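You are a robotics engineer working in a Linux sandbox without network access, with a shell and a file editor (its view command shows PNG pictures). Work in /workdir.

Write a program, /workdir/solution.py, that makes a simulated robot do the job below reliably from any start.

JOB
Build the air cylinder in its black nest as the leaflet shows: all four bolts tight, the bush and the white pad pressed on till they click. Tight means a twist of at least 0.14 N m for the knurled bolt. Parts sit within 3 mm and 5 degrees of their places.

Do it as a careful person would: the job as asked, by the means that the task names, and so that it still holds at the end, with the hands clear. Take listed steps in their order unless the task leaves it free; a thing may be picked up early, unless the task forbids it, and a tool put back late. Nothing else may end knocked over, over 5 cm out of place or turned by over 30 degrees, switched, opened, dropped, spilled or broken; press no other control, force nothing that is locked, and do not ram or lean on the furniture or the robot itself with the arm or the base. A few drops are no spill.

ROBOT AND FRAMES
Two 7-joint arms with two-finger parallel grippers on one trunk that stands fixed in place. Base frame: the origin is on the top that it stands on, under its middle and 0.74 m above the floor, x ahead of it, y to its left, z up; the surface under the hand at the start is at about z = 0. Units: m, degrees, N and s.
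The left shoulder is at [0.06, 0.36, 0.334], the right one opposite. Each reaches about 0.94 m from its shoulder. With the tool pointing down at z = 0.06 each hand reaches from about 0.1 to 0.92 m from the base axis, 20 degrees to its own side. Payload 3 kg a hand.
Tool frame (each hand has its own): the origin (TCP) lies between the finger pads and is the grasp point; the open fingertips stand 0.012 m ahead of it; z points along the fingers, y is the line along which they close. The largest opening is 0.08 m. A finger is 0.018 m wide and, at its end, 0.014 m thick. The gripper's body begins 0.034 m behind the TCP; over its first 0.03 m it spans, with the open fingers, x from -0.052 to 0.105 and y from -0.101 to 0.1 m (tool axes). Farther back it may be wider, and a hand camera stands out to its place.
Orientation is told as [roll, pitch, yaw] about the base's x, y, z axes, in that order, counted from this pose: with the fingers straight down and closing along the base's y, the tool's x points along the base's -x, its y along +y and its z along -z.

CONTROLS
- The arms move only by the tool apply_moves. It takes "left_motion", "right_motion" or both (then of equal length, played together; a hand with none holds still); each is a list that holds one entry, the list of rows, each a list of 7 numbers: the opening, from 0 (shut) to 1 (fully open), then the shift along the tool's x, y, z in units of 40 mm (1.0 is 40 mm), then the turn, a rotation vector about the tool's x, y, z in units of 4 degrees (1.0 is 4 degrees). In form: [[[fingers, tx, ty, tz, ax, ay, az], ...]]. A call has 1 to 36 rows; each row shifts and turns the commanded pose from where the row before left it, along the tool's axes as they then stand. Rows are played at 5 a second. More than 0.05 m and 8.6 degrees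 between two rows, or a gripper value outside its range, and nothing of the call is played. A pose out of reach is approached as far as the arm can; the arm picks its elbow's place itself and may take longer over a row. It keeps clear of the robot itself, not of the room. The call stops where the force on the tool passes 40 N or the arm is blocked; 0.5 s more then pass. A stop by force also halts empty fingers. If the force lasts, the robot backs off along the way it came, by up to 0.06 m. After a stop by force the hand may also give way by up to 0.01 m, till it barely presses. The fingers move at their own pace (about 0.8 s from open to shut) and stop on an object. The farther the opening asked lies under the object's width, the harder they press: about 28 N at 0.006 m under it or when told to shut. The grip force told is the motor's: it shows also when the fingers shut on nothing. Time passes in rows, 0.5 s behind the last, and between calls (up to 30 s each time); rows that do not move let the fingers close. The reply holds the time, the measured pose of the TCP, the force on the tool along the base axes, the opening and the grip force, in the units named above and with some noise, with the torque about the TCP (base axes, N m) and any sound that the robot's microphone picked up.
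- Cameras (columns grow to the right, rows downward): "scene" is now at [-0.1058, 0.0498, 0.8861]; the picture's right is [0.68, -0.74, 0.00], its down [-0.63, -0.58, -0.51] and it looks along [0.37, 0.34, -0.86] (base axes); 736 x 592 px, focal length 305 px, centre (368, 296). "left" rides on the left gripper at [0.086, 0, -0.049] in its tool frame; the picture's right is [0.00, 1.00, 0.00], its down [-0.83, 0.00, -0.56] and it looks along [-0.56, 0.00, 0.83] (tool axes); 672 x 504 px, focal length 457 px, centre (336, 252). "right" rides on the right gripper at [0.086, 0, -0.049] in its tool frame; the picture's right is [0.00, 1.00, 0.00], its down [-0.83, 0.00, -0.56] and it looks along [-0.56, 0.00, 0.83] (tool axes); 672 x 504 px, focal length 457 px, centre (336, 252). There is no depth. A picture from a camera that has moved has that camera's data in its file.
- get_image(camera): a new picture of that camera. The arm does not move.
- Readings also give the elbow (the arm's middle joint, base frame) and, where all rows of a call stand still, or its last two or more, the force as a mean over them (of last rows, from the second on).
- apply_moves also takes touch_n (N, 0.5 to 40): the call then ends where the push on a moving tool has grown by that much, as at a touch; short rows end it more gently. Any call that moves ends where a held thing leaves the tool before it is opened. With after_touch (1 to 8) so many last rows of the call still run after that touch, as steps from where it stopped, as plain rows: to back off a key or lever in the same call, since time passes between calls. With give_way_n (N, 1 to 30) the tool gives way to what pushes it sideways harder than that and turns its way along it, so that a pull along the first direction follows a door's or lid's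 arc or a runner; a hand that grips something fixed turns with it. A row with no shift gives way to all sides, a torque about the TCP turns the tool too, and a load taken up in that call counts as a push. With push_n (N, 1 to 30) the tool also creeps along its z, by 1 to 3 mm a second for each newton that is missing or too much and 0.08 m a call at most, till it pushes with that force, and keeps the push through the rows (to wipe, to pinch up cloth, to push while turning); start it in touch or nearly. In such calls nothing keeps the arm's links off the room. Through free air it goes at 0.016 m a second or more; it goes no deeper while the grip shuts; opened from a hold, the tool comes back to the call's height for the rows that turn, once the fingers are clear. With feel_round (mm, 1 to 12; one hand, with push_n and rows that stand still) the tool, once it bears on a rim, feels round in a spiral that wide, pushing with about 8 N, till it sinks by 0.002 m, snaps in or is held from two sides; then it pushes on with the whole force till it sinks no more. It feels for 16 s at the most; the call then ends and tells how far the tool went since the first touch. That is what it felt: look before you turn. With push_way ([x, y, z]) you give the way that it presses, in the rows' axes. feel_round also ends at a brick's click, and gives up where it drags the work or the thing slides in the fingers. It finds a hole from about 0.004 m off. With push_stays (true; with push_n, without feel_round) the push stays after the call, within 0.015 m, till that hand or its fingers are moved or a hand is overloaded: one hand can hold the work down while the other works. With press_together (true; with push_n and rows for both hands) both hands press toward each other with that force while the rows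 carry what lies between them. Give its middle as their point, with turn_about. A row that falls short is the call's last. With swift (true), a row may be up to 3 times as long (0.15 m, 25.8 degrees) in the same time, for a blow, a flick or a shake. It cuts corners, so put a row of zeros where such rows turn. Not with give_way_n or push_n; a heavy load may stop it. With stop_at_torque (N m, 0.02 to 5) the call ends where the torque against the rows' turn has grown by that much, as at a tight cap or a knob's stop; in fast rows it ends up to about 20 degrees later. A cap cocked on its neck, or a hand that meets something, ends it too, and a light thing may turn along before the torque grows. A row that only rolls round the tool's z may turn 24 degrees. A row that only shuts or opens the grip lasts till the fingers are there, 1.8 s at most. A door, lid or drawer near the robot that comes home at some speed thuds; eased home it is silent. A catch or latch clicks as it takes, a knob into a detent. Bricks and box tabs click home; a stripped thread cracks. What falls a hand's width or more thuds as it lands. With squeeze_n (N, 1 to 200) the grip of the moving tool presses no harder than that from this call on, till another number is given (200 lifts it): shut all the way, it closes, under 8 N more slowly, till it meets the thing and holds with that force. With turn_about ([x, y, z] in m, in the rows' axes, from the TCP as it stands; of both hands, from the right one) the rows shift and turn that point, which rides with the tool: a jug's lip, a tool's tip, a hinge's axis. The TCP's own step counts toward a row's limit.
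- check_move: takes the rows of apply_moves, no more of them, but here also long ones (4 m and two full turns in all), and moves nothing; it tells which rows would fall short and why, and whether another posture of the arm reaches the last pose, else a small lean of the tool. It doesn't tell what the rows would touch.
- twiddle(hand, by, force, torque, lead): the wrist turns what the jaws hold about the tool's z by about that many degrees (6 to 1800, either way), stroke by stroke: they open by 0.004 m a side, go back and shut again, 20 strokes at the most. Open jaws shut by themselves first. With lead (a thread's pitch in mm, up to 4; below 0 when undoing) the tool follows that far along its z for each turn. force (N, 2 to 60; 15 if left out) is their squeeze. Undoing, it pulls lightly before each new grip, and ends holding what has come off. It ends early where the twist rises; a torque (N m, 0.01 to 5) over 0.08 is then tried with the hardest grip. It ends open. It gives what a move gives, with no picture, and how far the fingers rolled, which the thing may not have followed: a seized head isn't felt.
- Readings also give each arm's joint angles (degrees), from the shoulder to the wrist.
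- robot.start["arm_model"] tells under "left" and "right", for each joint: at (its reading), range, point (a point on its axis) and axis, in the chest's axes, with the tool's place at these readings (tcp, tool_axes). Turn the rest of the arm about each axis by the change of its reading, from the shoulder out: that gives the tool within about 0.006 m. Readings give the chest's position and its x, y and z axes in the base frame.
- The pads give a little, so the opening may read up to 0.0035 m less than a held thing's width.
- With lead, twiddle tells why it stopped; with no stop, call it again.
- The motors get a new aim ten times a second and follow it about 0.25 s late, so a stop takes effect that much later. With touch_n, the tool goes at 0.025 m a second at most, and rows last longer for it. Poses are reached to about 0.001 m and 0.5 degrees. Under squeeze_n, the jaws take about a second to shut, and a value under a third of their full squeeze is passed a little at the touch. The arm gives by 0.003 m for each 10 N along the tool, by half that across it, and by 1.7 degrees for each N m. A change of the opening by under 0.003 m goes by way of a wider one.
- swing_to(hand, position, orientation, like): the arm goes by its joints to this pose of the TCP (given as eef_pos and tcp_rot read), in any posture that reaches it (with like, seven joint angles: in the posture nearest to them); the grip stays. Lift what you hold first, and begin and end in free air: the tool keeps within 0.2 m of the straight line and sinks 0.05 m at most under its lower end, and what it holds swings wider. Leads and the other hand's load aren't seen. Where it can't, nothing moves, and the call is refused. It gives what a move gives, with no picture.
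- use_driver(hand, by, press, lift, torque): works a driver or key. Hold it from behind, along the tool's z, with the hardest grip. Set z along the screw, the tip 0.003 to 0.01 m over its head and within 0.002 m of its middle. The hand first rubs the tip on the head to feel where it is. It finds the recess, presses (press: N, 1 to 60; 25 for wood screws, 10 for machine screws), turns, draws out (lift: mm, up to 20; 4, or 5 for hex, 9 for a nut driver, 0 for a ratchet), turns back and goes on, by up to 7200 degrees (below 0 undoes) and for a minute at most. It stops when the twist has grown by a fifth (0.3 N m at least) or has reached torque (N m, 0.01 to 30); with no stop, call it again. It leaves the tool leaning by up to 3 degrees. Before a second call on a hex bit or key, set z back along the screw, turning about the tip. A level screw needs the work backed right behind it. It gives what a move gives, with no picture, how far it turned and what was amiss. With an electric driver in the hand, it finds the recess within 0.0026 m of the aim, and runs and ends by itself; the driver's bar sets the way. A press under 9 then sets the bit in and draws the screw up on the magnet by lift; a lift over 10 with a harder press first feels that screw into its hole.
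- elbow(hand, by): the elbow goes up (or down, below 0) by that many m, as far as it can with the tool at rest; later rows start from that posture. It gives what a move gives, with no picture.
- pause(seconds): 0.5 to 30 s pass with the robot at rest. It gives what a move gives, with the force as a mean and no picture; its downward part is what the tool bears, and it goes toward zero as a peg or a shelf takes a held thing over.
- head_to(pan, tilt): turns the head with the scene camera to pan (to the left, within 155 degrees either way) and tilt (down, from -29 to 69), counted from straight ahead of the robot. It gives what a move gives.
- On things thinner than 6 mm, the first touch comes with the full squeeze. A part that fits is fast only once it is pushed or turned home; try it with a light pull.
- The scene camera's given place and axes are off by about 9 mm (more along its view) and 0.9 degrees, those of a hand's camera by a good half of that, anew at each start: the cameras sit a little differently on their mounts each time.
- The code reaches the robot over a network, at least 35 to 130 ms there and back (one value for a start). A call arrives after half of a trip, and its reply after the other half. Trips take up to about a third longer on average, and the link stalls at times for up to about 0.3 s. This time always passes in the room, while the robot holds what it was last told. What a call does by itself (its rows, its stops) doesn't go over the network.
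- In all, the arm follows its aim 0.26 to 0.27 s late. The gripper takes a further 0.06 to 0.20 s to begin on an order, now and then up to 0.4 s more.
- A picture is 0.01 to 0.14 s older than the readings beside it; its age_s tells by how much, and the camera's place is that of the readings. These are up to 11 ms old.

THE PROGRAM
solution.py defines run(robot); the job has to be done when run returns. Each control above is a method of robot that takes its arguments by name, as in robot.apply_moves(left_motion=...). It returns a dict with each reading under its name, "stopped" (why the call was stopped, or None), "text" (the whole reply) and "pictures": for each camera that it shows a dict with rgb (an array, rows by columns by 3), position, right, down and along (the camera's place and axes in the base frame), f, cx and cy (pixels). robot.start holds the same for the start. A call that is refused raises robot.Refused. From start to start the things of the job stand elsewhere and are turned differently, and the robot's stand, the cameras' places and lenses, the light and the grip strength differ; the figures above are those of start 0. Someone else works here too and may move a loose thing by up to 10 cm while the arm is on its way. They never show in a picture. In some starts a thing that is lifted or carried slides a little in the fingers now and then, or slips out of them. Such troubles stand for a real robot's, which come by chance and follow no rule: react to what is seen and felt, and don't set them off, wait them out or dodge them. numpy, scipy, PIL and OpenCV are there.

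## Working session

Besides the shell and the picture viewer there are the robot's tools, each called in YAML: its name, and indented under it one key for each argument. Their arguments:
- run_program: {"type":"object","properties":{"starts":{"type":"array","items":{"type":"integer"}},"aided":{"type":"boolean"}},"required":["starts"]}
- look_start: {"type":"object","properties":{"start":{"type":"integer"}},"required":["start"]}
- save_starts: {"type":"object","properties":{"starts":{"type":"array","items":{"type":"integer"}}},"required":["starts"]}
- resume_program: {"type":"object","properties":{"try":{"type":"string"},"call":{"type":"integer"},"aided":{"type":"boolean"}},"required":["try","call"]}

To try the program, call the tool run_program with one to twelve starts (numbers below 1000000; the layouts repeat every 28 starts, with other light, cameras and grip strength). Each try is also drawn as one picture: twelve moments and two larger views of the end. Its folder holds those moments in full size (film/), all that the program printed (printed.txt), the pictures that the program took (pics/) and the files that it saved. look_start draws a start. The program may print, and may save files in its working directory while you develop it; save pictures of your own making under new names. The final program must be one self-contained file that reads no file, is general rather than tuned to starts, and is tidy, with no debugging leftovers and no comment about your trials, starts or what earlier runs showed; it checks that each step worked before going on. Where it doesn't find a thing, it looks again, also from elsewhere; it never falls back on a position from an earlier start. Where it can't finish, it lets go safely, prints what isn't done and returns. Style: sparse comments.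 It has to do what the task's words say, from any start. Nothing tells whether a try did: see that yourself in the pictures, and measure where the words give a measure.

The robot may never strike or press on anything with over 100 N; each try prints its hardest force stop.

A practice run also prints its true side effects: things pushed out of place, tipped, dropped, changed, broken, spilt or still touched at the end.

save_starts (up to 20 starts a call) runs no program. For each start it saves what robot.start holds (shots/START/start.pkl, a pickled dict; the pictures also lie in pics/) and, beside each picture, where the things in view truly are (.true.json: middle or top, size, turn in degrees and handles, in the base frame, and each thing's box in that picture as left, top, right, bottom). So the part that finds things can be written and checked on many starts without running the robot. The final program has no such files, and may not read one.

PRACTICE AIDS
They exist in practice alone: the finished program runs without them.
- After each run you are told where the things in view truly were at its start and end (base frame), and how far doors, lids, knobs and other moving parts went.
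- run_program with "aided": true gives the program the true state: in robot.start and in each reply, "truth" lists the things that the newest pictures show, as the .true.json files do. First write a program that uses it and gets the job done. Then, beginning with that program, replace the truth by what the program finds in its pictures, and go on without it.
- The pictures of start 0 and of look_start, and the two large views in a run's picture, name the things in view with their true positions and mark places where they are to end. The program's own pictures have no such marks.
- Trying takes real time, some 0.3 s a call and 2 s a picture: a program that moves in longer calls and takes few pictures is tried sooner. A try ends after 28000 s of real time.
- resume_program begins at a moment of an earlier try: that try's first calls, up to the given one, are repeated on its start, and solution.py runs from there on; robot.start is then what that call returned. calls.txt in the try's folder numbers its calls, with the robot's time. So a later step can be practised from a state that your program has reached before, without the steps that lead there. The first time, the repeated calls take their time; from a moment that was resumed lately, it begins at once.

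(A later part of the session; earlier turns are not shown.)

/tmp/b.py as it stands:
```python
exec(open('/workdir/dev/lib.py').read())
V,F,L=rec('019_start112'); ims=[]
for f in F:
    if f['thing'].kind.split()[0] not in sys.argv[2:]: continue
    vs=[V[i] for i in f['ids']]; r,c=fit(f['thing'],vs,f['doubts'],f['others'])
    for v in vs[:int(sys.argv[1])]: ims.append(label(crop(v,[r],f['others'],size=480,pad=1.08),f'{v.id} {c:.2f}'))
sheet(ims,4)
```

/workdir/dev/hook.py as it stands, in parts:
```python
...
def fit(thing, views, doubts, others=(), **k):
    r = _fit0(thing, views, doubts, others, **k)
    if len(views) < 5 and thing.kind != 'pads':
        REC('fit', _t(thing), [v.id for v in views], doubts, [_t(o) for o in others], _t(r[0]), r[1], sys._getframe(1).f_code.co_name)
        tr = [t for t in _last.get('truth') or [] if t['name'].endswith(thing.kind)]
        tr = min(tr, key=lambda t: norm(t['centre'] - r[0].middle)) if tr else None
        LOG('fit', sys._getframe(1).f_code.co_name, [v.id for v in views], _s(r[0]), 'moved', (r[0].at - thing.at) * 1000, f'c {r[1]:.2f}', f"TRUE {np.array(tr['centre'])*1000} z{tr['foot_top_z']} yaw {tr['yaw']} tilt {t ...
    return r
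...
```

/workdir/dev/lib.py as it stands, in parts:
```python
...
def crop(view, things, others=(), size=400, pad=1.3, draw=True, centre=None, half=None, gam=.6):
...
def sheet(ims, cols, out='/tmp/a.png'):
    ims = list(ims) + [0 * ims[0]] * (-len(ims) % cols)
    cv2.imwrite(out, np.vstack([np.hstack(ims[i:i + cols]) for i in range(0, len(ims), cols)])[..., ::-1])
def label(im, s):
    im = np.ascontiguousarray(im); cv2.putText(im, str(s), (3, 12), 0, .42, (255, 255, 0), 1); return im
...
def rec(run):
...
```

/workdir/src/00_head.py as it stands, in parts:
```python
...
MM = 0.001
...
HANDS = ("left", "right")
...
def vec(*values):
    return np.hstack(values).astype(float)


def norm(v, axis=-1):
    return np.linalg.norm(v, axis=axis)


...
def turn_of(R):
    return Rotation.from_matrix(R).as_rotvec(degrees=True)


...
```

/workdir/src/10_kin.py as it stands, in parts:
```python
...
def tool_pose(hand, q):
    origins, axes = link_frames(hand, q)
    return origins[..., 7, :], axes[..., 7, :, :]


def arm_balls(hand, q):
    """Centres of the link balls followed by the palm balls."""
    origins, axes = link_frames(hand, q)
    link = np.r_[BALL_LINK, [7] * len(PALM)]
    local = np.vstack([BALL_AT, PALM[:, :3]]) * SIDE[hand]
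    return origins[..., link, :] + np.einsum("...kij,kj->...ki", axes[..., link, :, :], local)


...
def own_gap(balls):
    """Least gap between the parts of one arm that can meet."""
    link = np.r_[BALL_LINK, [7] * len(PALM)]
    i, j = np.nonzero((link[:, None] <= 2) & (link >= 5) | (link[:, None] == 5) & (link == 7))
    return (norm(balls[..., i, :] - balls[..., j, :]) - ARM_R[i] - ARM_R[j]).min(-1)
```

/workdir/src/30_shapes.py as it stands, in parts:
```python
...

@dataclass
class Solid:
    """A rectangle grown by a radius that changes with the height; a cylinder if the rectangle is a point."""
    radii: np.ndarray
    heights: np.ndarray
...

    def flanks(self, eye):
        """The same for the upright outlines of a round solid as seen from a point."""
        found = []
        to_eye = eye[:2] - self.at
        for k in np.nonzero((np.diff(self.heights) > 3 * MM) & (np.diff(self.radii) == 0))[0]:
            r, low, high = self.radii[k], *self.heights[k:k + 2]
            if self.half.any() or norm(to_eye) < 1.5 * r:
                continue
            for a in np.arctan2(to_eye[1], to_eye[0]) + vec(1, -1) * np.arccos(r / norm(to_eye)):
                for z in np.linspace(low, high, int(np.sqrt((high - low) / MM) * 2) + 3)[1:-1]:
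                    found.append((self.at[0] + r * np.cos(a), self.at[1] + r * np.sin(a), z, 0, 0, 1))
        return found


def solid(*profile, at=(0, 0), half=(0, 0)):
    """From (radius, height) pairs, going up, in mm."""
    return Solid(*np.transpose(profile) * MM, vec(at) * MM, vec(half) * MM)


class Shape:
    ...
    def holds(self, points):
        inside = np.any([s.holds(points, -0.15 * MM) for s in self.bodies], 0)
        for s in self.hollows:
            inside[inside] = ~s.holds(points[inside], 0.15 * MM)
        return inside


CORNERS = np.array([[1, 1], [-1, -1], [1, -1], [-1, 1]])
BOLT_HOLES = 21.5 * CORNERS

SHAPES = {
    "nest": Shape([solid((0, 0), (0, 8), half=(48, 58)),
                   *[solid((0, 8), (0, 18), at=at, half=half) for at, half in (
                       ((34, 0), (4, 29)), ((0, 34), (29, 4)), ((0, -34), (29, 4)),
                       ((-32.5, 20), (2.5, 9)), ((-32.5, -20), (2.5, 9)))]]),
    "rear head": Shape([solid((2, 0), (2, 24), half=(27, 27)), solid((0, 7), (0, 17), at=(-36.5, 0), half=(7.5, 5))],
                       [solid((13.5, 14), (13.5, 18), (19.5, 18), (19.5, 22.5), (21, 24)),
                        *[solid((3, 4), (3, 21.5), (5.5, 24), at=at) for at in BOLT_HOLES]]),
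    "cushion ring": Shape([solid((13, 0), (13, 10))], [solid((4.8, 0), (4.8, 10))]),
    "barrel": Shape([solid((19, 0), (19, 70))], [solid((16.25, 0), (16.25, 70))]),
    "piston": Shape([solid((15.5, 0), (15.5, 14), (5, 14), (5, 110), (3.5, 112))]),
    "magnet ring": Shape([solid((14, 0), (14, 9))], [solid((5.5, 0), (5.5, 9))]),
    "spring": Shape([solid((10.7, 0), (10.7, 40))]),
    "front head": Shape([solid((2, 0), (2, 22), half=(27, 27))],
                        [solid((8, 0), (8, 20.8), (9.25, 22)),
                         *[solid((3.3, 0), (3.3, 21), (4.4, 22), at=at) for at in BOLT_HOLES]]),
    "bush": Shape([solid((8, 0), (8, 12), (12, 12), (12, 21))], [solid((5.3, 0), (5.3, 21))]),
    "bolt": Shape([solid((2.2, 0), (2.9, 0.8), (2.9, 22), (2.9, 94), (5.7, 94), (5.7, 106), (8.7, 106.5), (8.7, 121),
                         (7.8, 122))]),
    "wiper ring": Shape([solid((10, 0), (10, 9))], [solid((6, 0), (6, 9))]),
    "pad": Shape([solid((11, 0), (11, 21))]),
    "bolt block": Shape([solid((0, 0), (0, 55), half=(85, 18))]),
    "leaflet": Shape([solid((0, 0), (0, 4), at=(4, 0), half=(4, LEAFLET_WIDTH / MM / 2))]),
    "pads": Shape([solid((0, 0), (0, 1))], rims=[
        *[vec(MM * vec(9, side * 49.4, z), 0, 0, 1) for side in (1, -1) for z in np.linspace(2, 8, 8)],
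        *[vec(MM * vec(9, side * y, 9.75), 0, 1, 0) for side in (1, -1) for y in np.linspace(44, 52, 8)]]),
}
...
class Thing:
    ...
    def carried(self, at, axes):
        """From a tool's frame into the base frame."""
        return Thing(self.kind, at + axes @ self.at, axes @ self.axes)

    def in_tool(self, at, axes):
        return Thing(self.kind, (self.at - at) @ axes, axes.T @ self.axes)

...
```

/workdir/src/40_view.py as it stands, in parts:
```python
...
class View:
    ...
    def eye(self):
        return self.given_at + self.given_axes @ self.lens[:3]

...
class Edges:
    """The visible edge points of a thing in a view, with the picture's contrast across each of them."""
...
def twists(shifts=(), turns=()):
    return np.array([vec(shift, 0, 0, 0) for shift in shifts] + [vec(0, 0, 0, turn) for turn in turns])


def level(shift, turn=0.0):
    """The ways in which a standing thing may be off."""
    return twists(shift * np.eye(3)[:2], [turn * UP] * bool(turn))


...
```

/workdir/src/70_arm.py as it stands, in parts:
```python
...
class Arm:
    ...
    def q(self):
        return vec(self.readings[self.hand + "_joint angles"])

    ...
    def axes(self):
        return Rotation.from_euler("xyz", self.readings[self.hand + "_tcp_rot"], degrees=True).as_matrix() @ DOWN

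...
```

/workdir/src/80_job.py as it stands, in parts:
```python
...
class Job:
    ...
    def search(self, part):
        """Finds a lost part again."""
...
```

View /tmp/a.png

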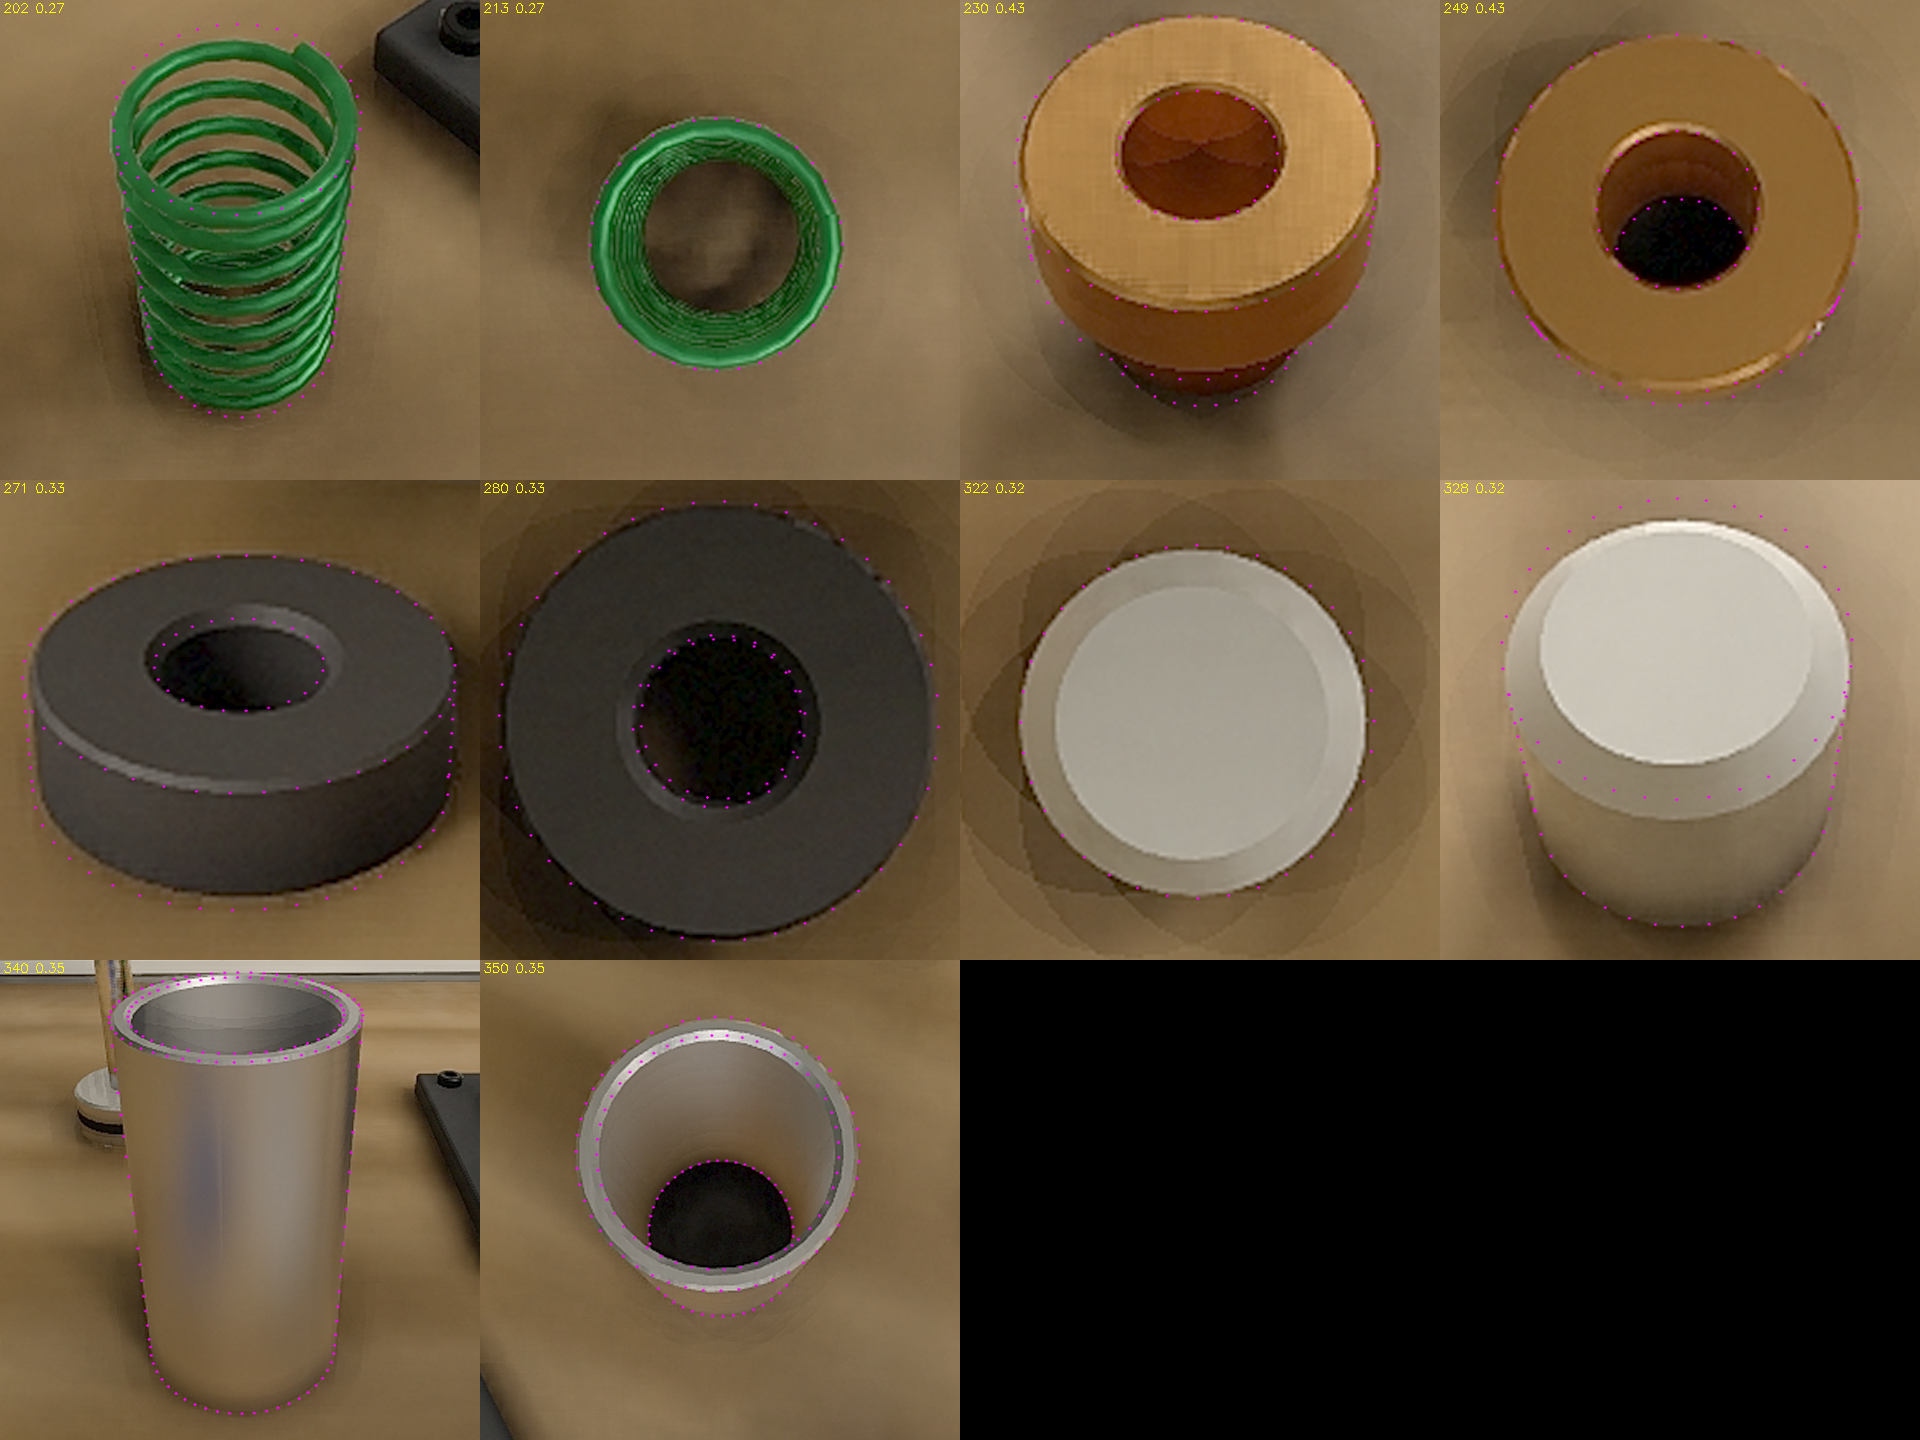

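```bash
cd /workdir && cat > dev/prof.py <<'E'
exec(open('/workdir/dev/lib.py').read())
V,F,L=rec('019_start112')
M={
'cushion ring':(lambda R,h,c,b,r,k:Shape([solid((R-b,0),(R,b),(R,h-c),(R-c,h))],[solid((r,0),(r,h))]),[13,10,.8,.8,4.8,0]),
'magnet ring':(lambda R,h,c,b,r,k:Shape([solid((R-b,0),(R,b),(R,h-c),(R-c,h))],[solid((r,0),(r,h-k),(r+k,h))]),[13.8,9,.5,.5,5.5,1]),
'bush':(lambda R,h,c,b,r,k,S,f:Shape([solid((S-b,0),(S,b),(S,f),(R,f),(R,h-c),(R-c,h))],[solid((r,0),(r,h-k),(r+k,h))]),[12,21,.5,1,5.3,.5,8,12.7]),
'pad':(lambda R,h,c,d,b:Shape([solid((R-b,0),(R,b),(R,h-d),(R-c,h))]),[11,21,2.5,2.5,.3]),
'barrel':(lambda R,h,c,r,k:Shape([solid((R-c,0),(R,c),(R,h-c),(R-c,h))],[solid((r,0),(r,h-k),(r+k,h))]),[19,70,.6,16,1]),
'spring':(lambda R,a,h:Shape([solid((R,a),(R,h))]),[10.7,1,39]),
'piston':(lambda R,d,c,b,r,h,k,o1,o2:Shape([solid((R-b,0),(R,b),(R,o1),(R,o2),(R,d-c),(R-c,d),(r,d),(r,h-k),(r-k,h))]),[15.5,14,.8,.8,5,112,1.3,5,9]),
'bolt':(lambda N,n,R,a,h,c:Shape([solid((2.9,50),(2.9,n),(N,n),(N,a),(R,a),(R,h-c),(R-c,h))]),[5.7,94,8.7,106.5,122,1]),
}
for f in F:
    k=f['thing'].kind
    if k not in M or (sys.argv[1:] and k.split()[0] not in sys.argv[1:]): continue
    vs=[V[i] for i in f['ids']]; mk,p=M[k]; p=vec(p); t=f['res']
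    def score(p):
        SHAPES[k]=mk(*p); E=[Edges(t,v,[],0) for v in vs]; c=np.hstack([e.contrast[:,e.count]**2 for e in E]); return c.mean()
    for it in range(4):
        SHAPES[k]=mk(*p); t,c=fit(t,vs,level(MM),f['others'])
        for i in range(len(p)):
            ds=np.linspace(-1,1,9)*(.6 if it<2 else .2); ds=ds[p[i]+ds>.05]; p[i]+=ds[np.argmax([score(p+d*np.eye(len(p))[i]) for d in ds])] if len(ds) else 0
    SHAPES[k]=mk(*p); t,c=fit(t,vs,level(MM),f['others']); print(k,dict(zip(mk.__code__.co_varnames,p.round(2).tolist())),round(c,2),[((fit(t,[v],level(MM),f['others'])[0].at-t.at)*1000)[:2] for v in vs],flush=True)
E
export OMP_NUM_THREADS=1; (python dev/prof.py cushion magnet bush pad > /tmp/h0 2>&1 & python dev/prof.py barrel spring piston bolt > /tmp/h1 2>&1; wait); cat /tmp/h0 /tmp/h1; python /tmp/b.py 3 rear front nest piston
```

```text
cushion ring {'R': 13.0, 'h': 9.8, 'c': 1.05, 'b': 0.9, 'r': 4.95, 'k': 0.1} 0.55 [array([0.  , 0.04]), array([ 0.08, -0.04]), array([-0.14,  0.04])]
bush {'R': 11.95, 'h': 21.4, 'c': 0.2, 'b': 1.45, 'r': 5.35, 'k': 0.3, 'S': 7.95, 'f': 13.05} 0.46 [array([-0.21,  0.09]), array([ 0.08, -0.  ]), array([ 0.04, -0.06])]
magnet ring {'R': 13.85, 'h': 9.4, 'c': 0.4, 'b': 0.8, 'r': 5.4, 'k': 1.05} 0.39 [array([0.19, 0.09]), array([-0.09, -0.02]), array([-0.22, -0.2 ])]
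pad {'R': 11.0, 'h': 21.15, 'c': 2.5, 'd': 2.5, 'b': 0.75} 0.52 [array([ 0.12, -0.07]), array([-0.1 ,  0.07])]
bolt {'N': 5.75, 'n': 94.2, 'R': 8.85, 'a': 107.4, 'h': 122.05, 'c': 0.85} 0.49 [array([0.08, 0.03]), array([0.  , 0.02]), array([-0.3 , -0.04])]
spring {'R': 11.0, 'a': 2.25, 'h': 38.25} 0.41 [array([-0.02,  0.13]), array([-0.  , -0.14]), array([-0.07,  0.08])]
barrel {'R': 19.0, 'h': 70.15, 'c': 0.6, 'r': 16.0, 'k': 1.0} 0.51 [array([ 0.11, -0.17]), array([-0.04,  0.02]), array([0.03, 0.05])]
piston {'R': 15.55, 'd': 13.65, 'c': 0.05, 'b': 1.95, 'r': 4.95, 'h': 112.0, 'k': 1.3, 'o1': 5.6, 'o2': 8.85} 0.57 [array([ 0.11, -0.01]), array([-0.02,  0.01]), array([-0.11, -0.04])]
```

View /tmp/a.png

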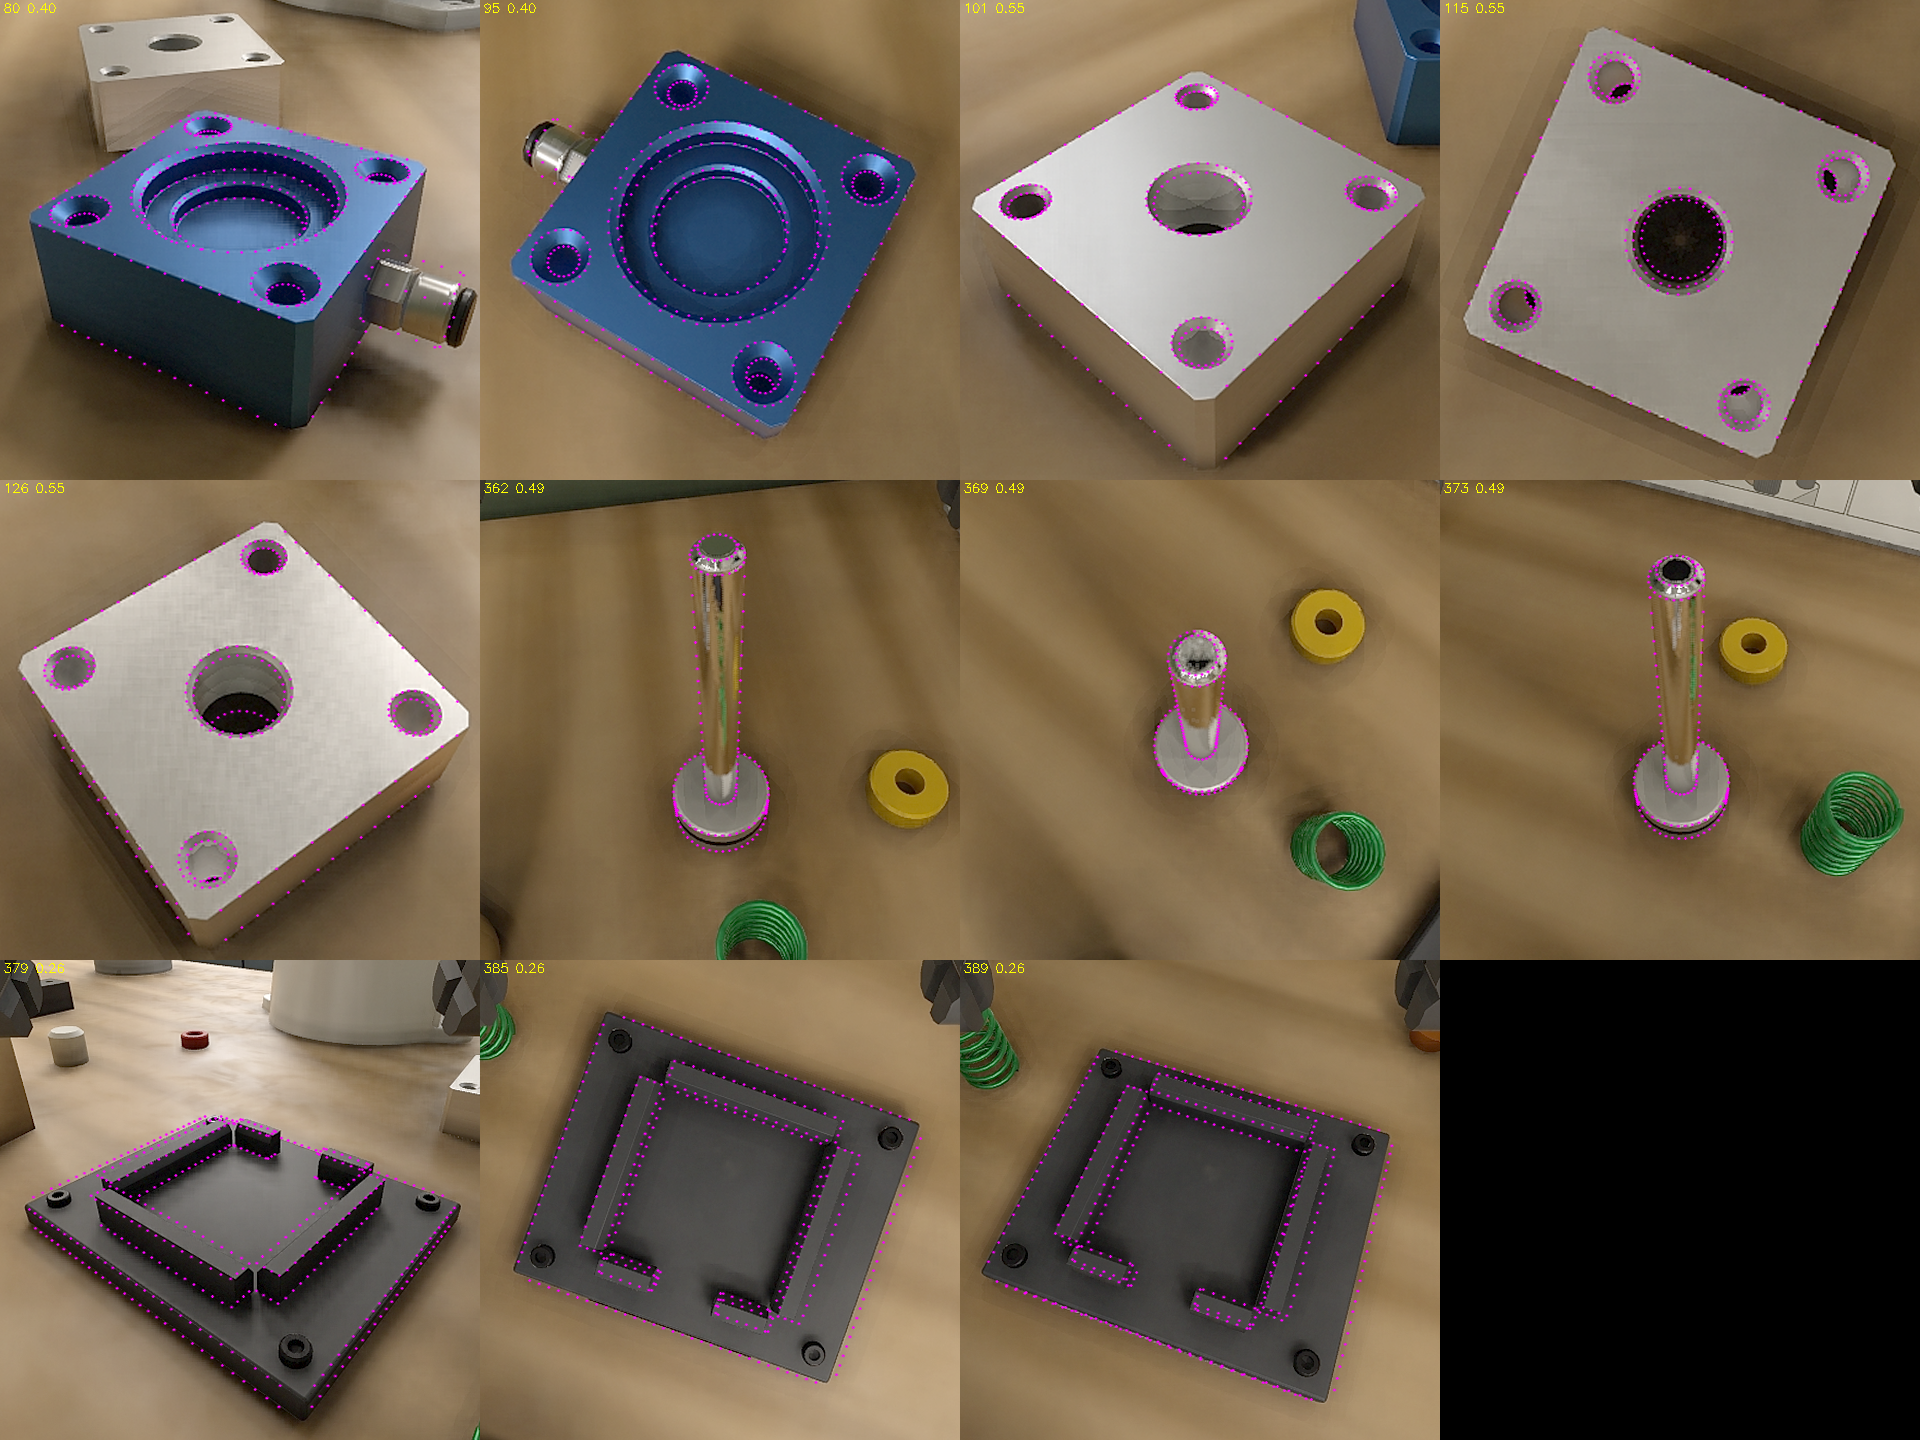

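```bash
cd /workdir && sed -i 's/-0.15 \* MM) for s in self.bodies/-0.03 * MM) for s in self.bodies/; s/points\[inside\], 0.15 \* MM/points[inside], 0.03 * MM/' src/30_shapes.py && python - <<'E'
s=open('dev/prof.py').read()
s=s.replace("M={\n","""M={
'nest':(lambda X,Y,p,a,b,h,c,l,g,b2,h2:Shape([solid((0,0),(0,p),half=(X,Y)),*[solid((0,8),(0,h),at=at,half=half) for at,half in ((((a+b)/2,0),((b-a)/2,l)),((0,(a+b)/2),(l,(b-a)/2)),((0,-(a+b)/2),(l,(b-a)/2)))],*[solid((0,8),(0,h2),at=(-(c+b2)/2,s*(g+l)/2),half=((b2-c)/2,(l-g)/2)) for s in (1,-1)]]),[47,57,7.5,31.5,36.5,17.5,29.6,29.5,11.5,35,17]),
'rear head':(lambda H,h,z0,r0,k0,z1,r1,k1,b,k:Shape([solid((2,0),(2,h),half=(H,H)),solid((0,7),(0,17),at=(-36.5,0),half=(7.5,5))],[solid((r0,z0),(r0,z1-k0),(r0+k0,z1),(r1,z1),(r1,h-k1),(r1+k1,h)),*[solid((b,4),(b,h-k),(b+k,h),at=at) for at in BOLT_HOLES]]),[27,24,14,13.5,1,18,19.5,1.5,3,2.5]),
'front head':(lambda H,h,z,r,k,b,c:Shape([solid((2,0),(2,h),half=(H,H))],[solid((19.5,0),(19.5,z),(r,z),(r,h-k),(r+k,h)),*[solid((b,0),(b,h-c),(b+c,h),at=at) for at in BOLT_HOLES]]),[27,22,6,8,1.2,3.3,1.1]),
""")
s=s.replace("t=f['res']","t=f['thing' if k=='nest' else 'res']")
s+="""    ims+=[label(crop(v,[t],f['others'],size=480,pad=1.05),k) for v in vs[:2]]
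sheet(ims,2,f'/tmp/p{sys.argv[1]}.png')
"""
s=s.replace("M={","ims=[]\nM={")
open('dev/prof.py','w').write(s)
E
export OMP_NUM_THREADS=1; (python dev/prof.py nest cushion magnet bush > /tmp/h0 2>&1 & python dev/prof.py rear front piston > /tmp/h1 2>&1; wait); cat /tmp/h0 /tmp/h1; python -c "
import cv2;cv2.imwrite('/tmp/a.png',cv2.resize(cv2.imread('/tmp/pnest.png')[-480:],None,fx=1.5,fy=1.5))"
```

```text
cushion ring {'R': 13.0, 'h': 9.8, 'c': 1.05, 'b': 0.9, 'r': 4.95, 'k': 0.1} 0.55 [array([0.  , 0.04]), array([ 0.08, -0.04]), array([-0.14,  0.04])]
bush {'R': 11.95, 'h': 21.35, 'c': 0.2, 'b': 1.35, 'r': 5.35, 'k': 0.3, 'S': 7.95, 'f': 13.0} 0.46 [array([-0.2 ,  0.06]), array([ 0.1, -0. ]), array([ 0.04, -0.04])]
magnet ring {'R': 13.85, 'h': 9.35, 'c': 0.45, 'b': 0.8, 'r': 5.45, 'k': 1.0} 0.38 [array([0.18, 0.1 ]), array([-0.09, -0.03]), array([-0.21, -0.21])]
nest {'X': 47.8, 'Y': 57.7, 'p': 7.7, 'a': 31.4, 'b': 37.0, 'h': 18.15, 'c': 29.75, 'l': 28.9, 'g': 11.2, 'b2': 35.5, 'h2': 18.45} 0.43 [array([-0.07, -0.02]), array([0.18, 0.11]), array([-0.06, -0.06])]
rear head {'H': 26.9, 'h': 24.3, 'z0': 14.45, 'r0': 13.3, 'k0': 0.85, 'z1': 18.35, 'r1': 19.2, 'k1': 1.5, 'b': 3.1, 'k': 2.25} 0.54 [array([-0.03,  0.04]), array([ 0.04, -0.03])]
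front head {'H': 26.9, 'h': 22.15, 'z': 7.2, 'r': 8.25, 'k': 1.0, 'b': 3.3, 'c': 1.15} 0.6 [array([0.1 , 0.01]), array([ 0.06, -0.06]), array([-0.2 ,  0.07])]
piston {'R': 15.55, 'd': 13.6, 'c': 0.05, 'b': 1.95, 'r': 4.95, 'h': 111.95, 'k': 1.3, 'o1': 5.65, 'o2': 8.9} 0.57 [array([ 0.11, -0.01]), array([-0.02,  0.02]), array([-0.1 , -0.03])]
```

View /tmp/a.png

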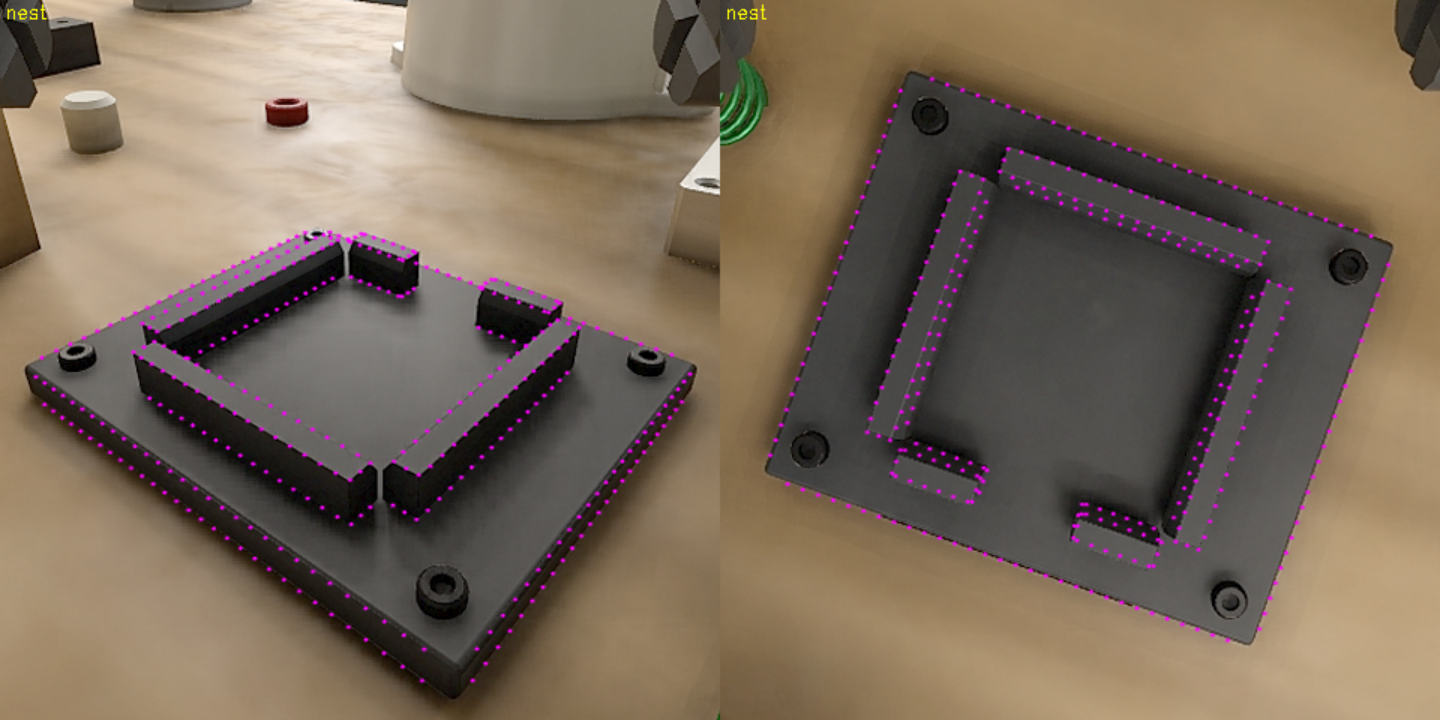

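```bash
cd /workdir && python - <<'E'
s=open('src/30_shapes.py').read()
a=s.index('SHAPES = {'); b=s.index('    "bolt block"')
s=s[:a]+'''SHAPES = {
    "nest": Shape([solid((0, 0), (0, 7.7), half=(47.8, 57.7)),
                   *[solid((0, 8), (0, 18), at=at, half=half) for at, half in (
                       ((34.2, 0), (2.8, 29)), ((0, 34.2), (29, 2.8)), ((0, -34.2), (29, 2.8)),
                       ((-33.4, 20), (2, 9)), ((-33.4, -20), (2, 9)))]]),
    "rear head": Shape([solid((2, 0), (2, 24), half=(27, 27)), solid((0, 7), (0, 17), at=(-36.5, 0), half=(7.5, 5))],
                       [solid((13.3, 14.2), (13.3, 17.2), (14.1, 18), (19.3, 18), (19.3, 22.5), (20.8, 24)),
                        *[solid((3.1, 4), (3.1, 21.7), (5.4, 24), at=at) for at in BOLT_HOLES]]),
    "cushion ring": Shape([solid((12.1, 0), (13, 0.9), (13, 8.7), (12, 9.7))], [solid((4.95, 0), (4.95, 9.7))]),
    "barrel": Shape([solid((18.4, 0), (19, 0.6), (19, 69.4), (18.4, 70))],
                    [solid((17, 0), (16, 1), (16, 69), (17, 70))]),
    "piston": Shape([solid((13.6, 0), (15.5, 1.9), (15.5, 5.5), (15.5, 8.7), (15.5, 13.5), (5, 13.6), (5, 110.6),
                           (3.6, 112))]),
    "magnet ring": Shape([solid((13.3, 0), (13.9, 0.6), (13.9, 8.7), (13.4, 9.2))],
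                         [solid((6.45, 0), (5.45, 1), (5.45, 8.2), (6.45, 9.2))]),
    "spring": Shape([solid((11, 2), (11, 38))]),
    "front head": Shape([solid((2, 0), (2, 22), half=(27, 27))],
                        [solid((20.8, 0), (19.3, 1.5), (19.3, 6), (9.2, 6), (8.2, 7), (8.2, 21), (9.2, 22)),
                         *[solid((3.3, 0), (3.3, 20.9), (4.45, 22), at=at) for at in BOLT_HOLES]]),
    "bush": Shape([solid((6.8, 0), (8, 1.2), (8, 12.8), (12, 12.8), (12, 20.8), (11.6, 21.2))],
                  [solid((5.35, 0), (5.35, 20.8), (5.75, 21.2))]),
    "bolt": Shape([solid((2.2, 0), (2.9, 0.8), (2.9, 22), (2.9, 94), (5.75, 94), (5.75, 107), (8.85, 107.2),
                         (8.85, 121.1), (8, 122))]),
    "wiper ring": Shape([solid((9.5, 0), (10, 0.5), (10, 8.5), (9.5, 9))], [solid((6, 0), (6, 9))]),
    "pad": Shape([solid((10.4, 0), (11, 0.6), (11, 18.5), (8.5, 21))]),
'''+s[b:]
a=s.index('    def flanks'); b=s.index('def solid(')
s=s[:a]+'''    def flanks(self, eye):
        """The same for the upright edges, or for a round solid's outlines as seen from a point."""
        found = []
        to_eye = eye[:2] - self.at
        for k in np.nonzero((np.diff(self.heights) > 3 * MM) & (np.diff(self.radii) == 0))[0]:
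            r, low, high = self.radii[k], *self.heights[k:k + 2]
            if self.half.any():
                feet = [corner * (self.half + r * out) for corner in CORNERS for out in np.eye(2) if r]
            else:
                angles = np.arctan2(to_eye[1], to_eye[0]) + vec(1, -1) * np.arccos(min(r / norm(to_eye), 1))
                feet = [r * vec(np.cos(a), np.sin(a)) for a in angles if norm(to_eye) > 1.5 * r]
            for z in np.linspace(low, high, int(np.sqrt((high - low) / MM) * 2) + 3)[1:-1]:
                found += [(*(self.at + foot), z, 0, 0, 1) for foot in feet]
        return found


'''+s[b:]
s=s.replace('''CORNERS = np.array([[1, 1], [-1, -1], [1, -1], [-1, 1]])
BOLT_HOLES = 21.5 * CORNERS

''','')
s=s.replace('''shapes

@dataclass
class Solid''','''shapes

CORNERS = np.array([[1, 1], [-1, -1], [1, -1], [-1, 1]])
BOLT_HOLES = 21.5 * CORNERS


@dataclass
class Solid''')
open('src/30_shapes.py','w').write(s)
E
cat > dev/ref.py <<'E'
exec(open('/workdir/dev/lib.py').read()); import re
ok=[]
for run in sys.argv[1:]:
    last=None; seen=set()
    for l in open(f'/workdir/runs/{run}/log.txt'):
        m=re.search(r's (\w+) ([lr]) .* q\[([^]]*)\]',l)
        if m: h=HANDS[m[2]=='r']; last=vec(list(map(float,m[3].split()))); (m[1]=='swing') and ok.append((*last,own_gap(arm_balls(h,last))*1000))
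        m=re.search(r'REFUSED.*\[([^]]*)\]',l)
        if m and m[1] not in seen:
            seen.add(m[1]); q=vec(list(map(float,m[1].split()))); Q=np.linspace(last,q,5); P=tool_pose(h,Q)[0]
            print(l.split()[0],h[0],last.astype(int),q.astype(int),'own',(own_gap(arm_balls(h,Q))*1000).round(),'p',(P[-1]*1000).round(),'sink',round((min(P[0,2],P[-1,2])-P[:,2].min())*1000))
ok=np.array(ok); print(ok.min(0),ok.max(0)); print(np.sort(ok[:,5])[:8],np.sort(ok[:,3])[-8:],np.sort(ok[:,7])[:8].round(),np.sort(ok[:,6])[:8])
E
OMP_NUM_THREADS=1 python dev/ref.py 017_start112 018_start121 019_start112
```

```text
275 l [ 32  12 -37 162 127 -21 -28] [ 27   1 -25 161  86   9 -76] own [45. 40. 36. 34. 35.] p [418. 404. 103.] sink 11
328 l [ 36  12 -40 162 128 -20 -28] [ 30   1 -27 161  86   9 -77] own [45. 39. 36. 34. 35.] p [419. 397. 104.] sink 11
401 l [ 35  12 -41 162 129 -20 -30] [ 29   1 -27 160  87   9 -78] own [44. 39. 35. 34. 35.] p [427. 403. 108.] sink 13
83 l [ -79  -19    2  167  -19   81 -107] [-84 -31   3 171 -31 102 -75] own [48. 43. 39. 37. 23.] p [-40. 477. 255.] sink 0
177 l [  52    3    2  171 -151  -30  -71] [  43    9  -11  169 -152  -21  -54] own [26. 34. 34. 35. 35.] p [106. 254.  84.] sink 0
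178 l [  52    3    2  171 -151  -30  -71] [  47    6   -5  170 -151  -25  -63] own [26. 33. 34. 34. 34.] p [ 73. 242. 101.] sink 0
179 l [  52    3    2  171 -151  -30  -71] [  49    4   -1  171 -151  -28  -67] own [26. 29. 31. 34. 33.] p [ 51. 244. 114.] sink 0
180 l [  52    3    2  171 -151  -30  -71] [  46    9    0  166 -151  -28  -94] own [26. 30. 35. 34. 30.] p [ 73. 224. 104.] sink 0
181 l [  52    3    2  171 -151  -30  -71] [  49    6    1  168 -151  -29  -82] own [26. 29. 31. 34. 36.] p [ 57. 230. 113.] sink 0
187 l [  22    6  -18  160 -151  -24 -168] [  23   13  -24  162 -151  -20 -189] own [49. 45. 41. 37. 24.] p [213. 311.  70.] sink 0
192 l [  18   11  -17  162 -154  -20 -181] [  21   12  -21  162 -152  -20 -185] own [33. 32. 31. 31. 30.] p [214. 306.  72.] sink 0
297 l [  1 -15  36 159 141 -17  18] [ 12   1  58 171 130 -30  -3] own [39. 39. 41. 42. 19.] p [231. 285. 129.] sink 0
302 l [ 15  -3  47 168 132 -27   3] [ 14  -1  52 169 131 -28   0] own [42. 42. 42. 39. 36.] p [245. 275. 132.] sink 0
[ -94.    -94.   -131.     52.   -154.    -33.   -205.     18.83] [117.    73.    73.   172.   159.   119.    72.    65.62]
[-33. -30. -30. -30. -30. -30. -30. -30.] [171. 171. 171. 171. 171. 171. 171. 172.] [19. 22. 23. 23. 23. 23. 26. 26.] [-205. -198. -191. -187. -181. -181. -180. -179.]
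```

```bash
cd /workdir && cat > dev/held.py <<'E'
exec(open('/workdir/dev/lib.py').read())
def D(held,v,a,b,c,d):
    x,y,z=v.tool.T; doubts=twists([a*MM*x,a*MM*z,c*MM*y],[b*y,d*x,d*z])[[0,3,1,2,4,5]]
    doubts[:,:3]+=np.cross(np.radians(doubts[:,3:]),held.middle-v.tcp); return doubts
for run in sys.argv[1:]:
    V,F,L=rec(run); ref=None
    for i,f in enumerate(F):
        if 'held' not in f['caller']: continue
        v=V[f['ids'][0]]
        if ref is None or ref.kind!=f['thing'].kind:
            g=F[i-1]; r=fit(g['thing'],[V[g['ids'][0]]],g['doubts']*2,g['others'])[0]
            ref=f['thing'].in_tool(v.tcp,v.tool); ref.at+=(r.at-g['res'].at)@v.tool*(1,0,1)
        h=ref.carried(v.tcp,v.tool); s=f"{v.id} {h.kind:12}"
        for a in ((.3,.4,.3,.3),(4,5,.5,.5)):
            r,c=fit(h,[v],D(h,v,*a),f['others']); s+=f' | {np.round((r.at-h.at)@v.tool*1000,1)} {(turn_of(r.axes@h.axes.T)@v.tool)[1]:.1f} c{c:.2f}'
        print(' '.join(s.split()))
E
OMP_NUM_THREADS=1 python dev/held.py 017_start112 018_start121 | head -48
```

```text
90 rear head | [0.1 0. 0.1] 0.1 c0.47 | [0.1 0. 0.1] 0.1 c0.47
105 rear head | [ 0.2 -0. 0.2] 0.2 c0.49 | [ 0.2 -0. 0.2] 0.2 c0.49
109 rear head | [0.2 0. 0.2] 0.2 c0.50 | [0.2 0. 0.2] 0.2 c0.50
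143 cushion ring | [-0. 0. -0.] -0.0 c0.05 | [-1.2 0. -1.2] -0.2 c0.08
150 cushion ring | [-0.1 -0. -0.1] -0.0 c0.25 | [2.2 0.1 4.3] -2.2 c0.25
157 cushion ring | [-0. 0. -0.] -0.0 c0.09 | [-1.7 -0. -1.8] -0.4 c0.22
190 barrel | [0.1 0.1 0.1] 0.1 c0.52 | [0.2 0.1 0.1] 0.1 c0.52
193 barrel | [0.2 0.1 0.1] 0.2 c0.65 | [0.3 0.1 0.1] 0.2 c0.65
200 barrel | [0.2 0.1 0.1] 0.1 c0.67 | [ 0.3 0.1 -0. ] 0.1 c0.67
233 piston | [-0.4 0.1 -0.1] -0.2 c0.52 | [ 0.5 0.1 -1.8] 0.3 c0.53
242 piston | [-0.3 0.2 -0.1] -0.1 c0.57 | [ 0.2 0.2 -1.1] 0.2 c0.58
249 piston | [-0.2 0.2 -0.1] -0.1 c0.55 | [ 0.7 0.1 -1.6] 0.9 c0.59
288 magnet ring | [ 0.1 -0. 0.2] -0.0 c0.41 | [-0.3 -0.1 0.5] -0.2 c0.41
295 magnet ring | [ 0.1 -0.1 0.2] -0.0 c0.68 | [-0.1 -0.1 0.4] -0.3 c0.68
302 magnet ring | [ 0.1 -0.1 0.2] 0.0 c0.68 | [-0.2 -0. 0.5] -0.1 c0.67
333 spring | [-0. 0.1 0. ] -0.0 c0.37 | [-1.1 -0. 1.3] -0.4 c0.40
338 spring | [-0. -0.2 0. ] -0.0 c0.45 | [-1. -0.1 1.3] 0.0 c0.48
345 spring | [-0. -0.2 0. ] -0.0 c0.38 | [-2.5 0.1 2.7] -1.1 c0.45
368 front head | [-0.3 0.1 -0.1] 0.1 c0.61 | [-0.1 0.3 0.4] 1.0 c0.68
373 front head | [-0.1 0.1 -0.1] 0.1 c0.67 | [-0.2 0.2 0.1] 0.4 c0.68
380 front head | [-0.2 0.2 -0.1] 0.1 c0.65 | [-0.2 0.3 0.3] 0.8 c0.66
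407 bush | [-0.1 0. 0.1] 0.0 c0.56 | [-0.4 0. 0.3] 0.1 c0.57
412 bush | [-0.2 0. 0.1] -0.0 c0.55 | [-0.5 0. 0.4] 0.1 c0.57
419 bush | [-0.1 0. 0.1] 0.0 c0.55 | [-0.4 0. 0.3] 0.1 c0.56
452 bolt | [-0.5 0. -0.1] -0.2 c0.54 | [-0.3 0.1 -0.6] -0.5 c0.55
457 bolt | [-0.5 -0.1 -0.1] -0.2 c0.61 | [-0.4 -0.1 -0.7] -0.5 c0.62
463 bolt | [-0.5 -0.1 -0.1] -0.2 c0.60 | [-0.4 -0.1 -0.5] -0.4 c0.61
94 rear head | [ 0.1 0. -0.3] -0.0 c0.35 | [ 0.1 0. -0.3] -0.1 c0.35
98 rear head | [ 0.2 0. -0.2] 0.1 c0.40 | [ 0.3 0. -0.3] 0.1 c0.41
102 rear head | [ 0.2 -0. -0.2] 0.0 c0.43 | [ 0.3 -0. -0.3] 0.1 c0.44
107 rear head | [ 0.2 -0. -0.1] -0.2 c0.43 | [ 0.3 -0. -0.3] -0.5 c0.44
126 cushion ring | [-0. -0. -0.4] -0.1 c0.40 | [ 1.5 0.1 -1.3] 0.5 c0.52
132 cushion ring | [-0.2 -0. -0.4] -0.1 c0.32 | [ 2.8 0.2 -2.1] 1.0 c0.50
136 cushion ring | [-0.2 -0. -0.4] -0.1 c0.35 | [ 3.2 0.2 -2.2] 1.2 c0.55
141 cushion ring | [-0.2 -0. -0.4] -0.1 c0.36 | [ 3.1 0.2 -2.2] 1.2 c0.56
160 barrel | [ 0.6 -0.4 0.1] 0.3 c0.28 | [ 1.3 -0.3 -0.9] 0.1 c0.36
164 barrel | [ 0.8 -0.1 0.1] 0.5 c0.40 | [ 1.4 -0.2 -0.7] 0.4 c0.44
168 barrel | [ 1. -0.3 0.1] 0.6 c0.46 | [ 1.4 -0.3 -0.6] -0.1 c0.50
173 barrel | [ 0.8 -0.3 0.1] 0.5 c0.46 | [ 1.3 -0.3 -0.9] -0.2 c0.53
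192 piston | [ 0. -0.1 -0. ] -0.0 c0.41 | [ 0.1 -0. -0.7] -1.0 c0.43
196 piston | [ 0.1 -0.1 0. ] 0.1 c0.42 | [ 0.1 -0.1 0.2] 0.1 c0.42
200 piston | [ 0.2 0. -0. ] 0.1 c0.42 | [ 0.7 0.1 -1. ] 0.3 c0.43
205 piston | [ 0.1 0. -0. ] 0.1 c0.57 | [4. 0.1 0.6] 2.2 c0.41
228 magnet ring | [0.1 0. 0.2] -0.1 c0.33 | [-0.4 -0. 0.5] -0.3 c0.34
235 magnet ring | [ 0.1 -0. 0.2] -0.0 c0.40 | [-0. -0. 0.3] -0.1 c0.40
239 magnet ring | [0.1 0. 0.2] -0.0 c0.40 | [-0.1 -0. 0.4] -0.1 c0.40
244 magnet ring | [0.2 0. 0.2] -0.0 c0.36 | [0.3 0. 0.1] -0.1 c0.36
274 spring | [-0.2 -0.1 -0.2] -0.1 c0.32 | [-0.3 0. 0.3] -3.9 c0.38
```

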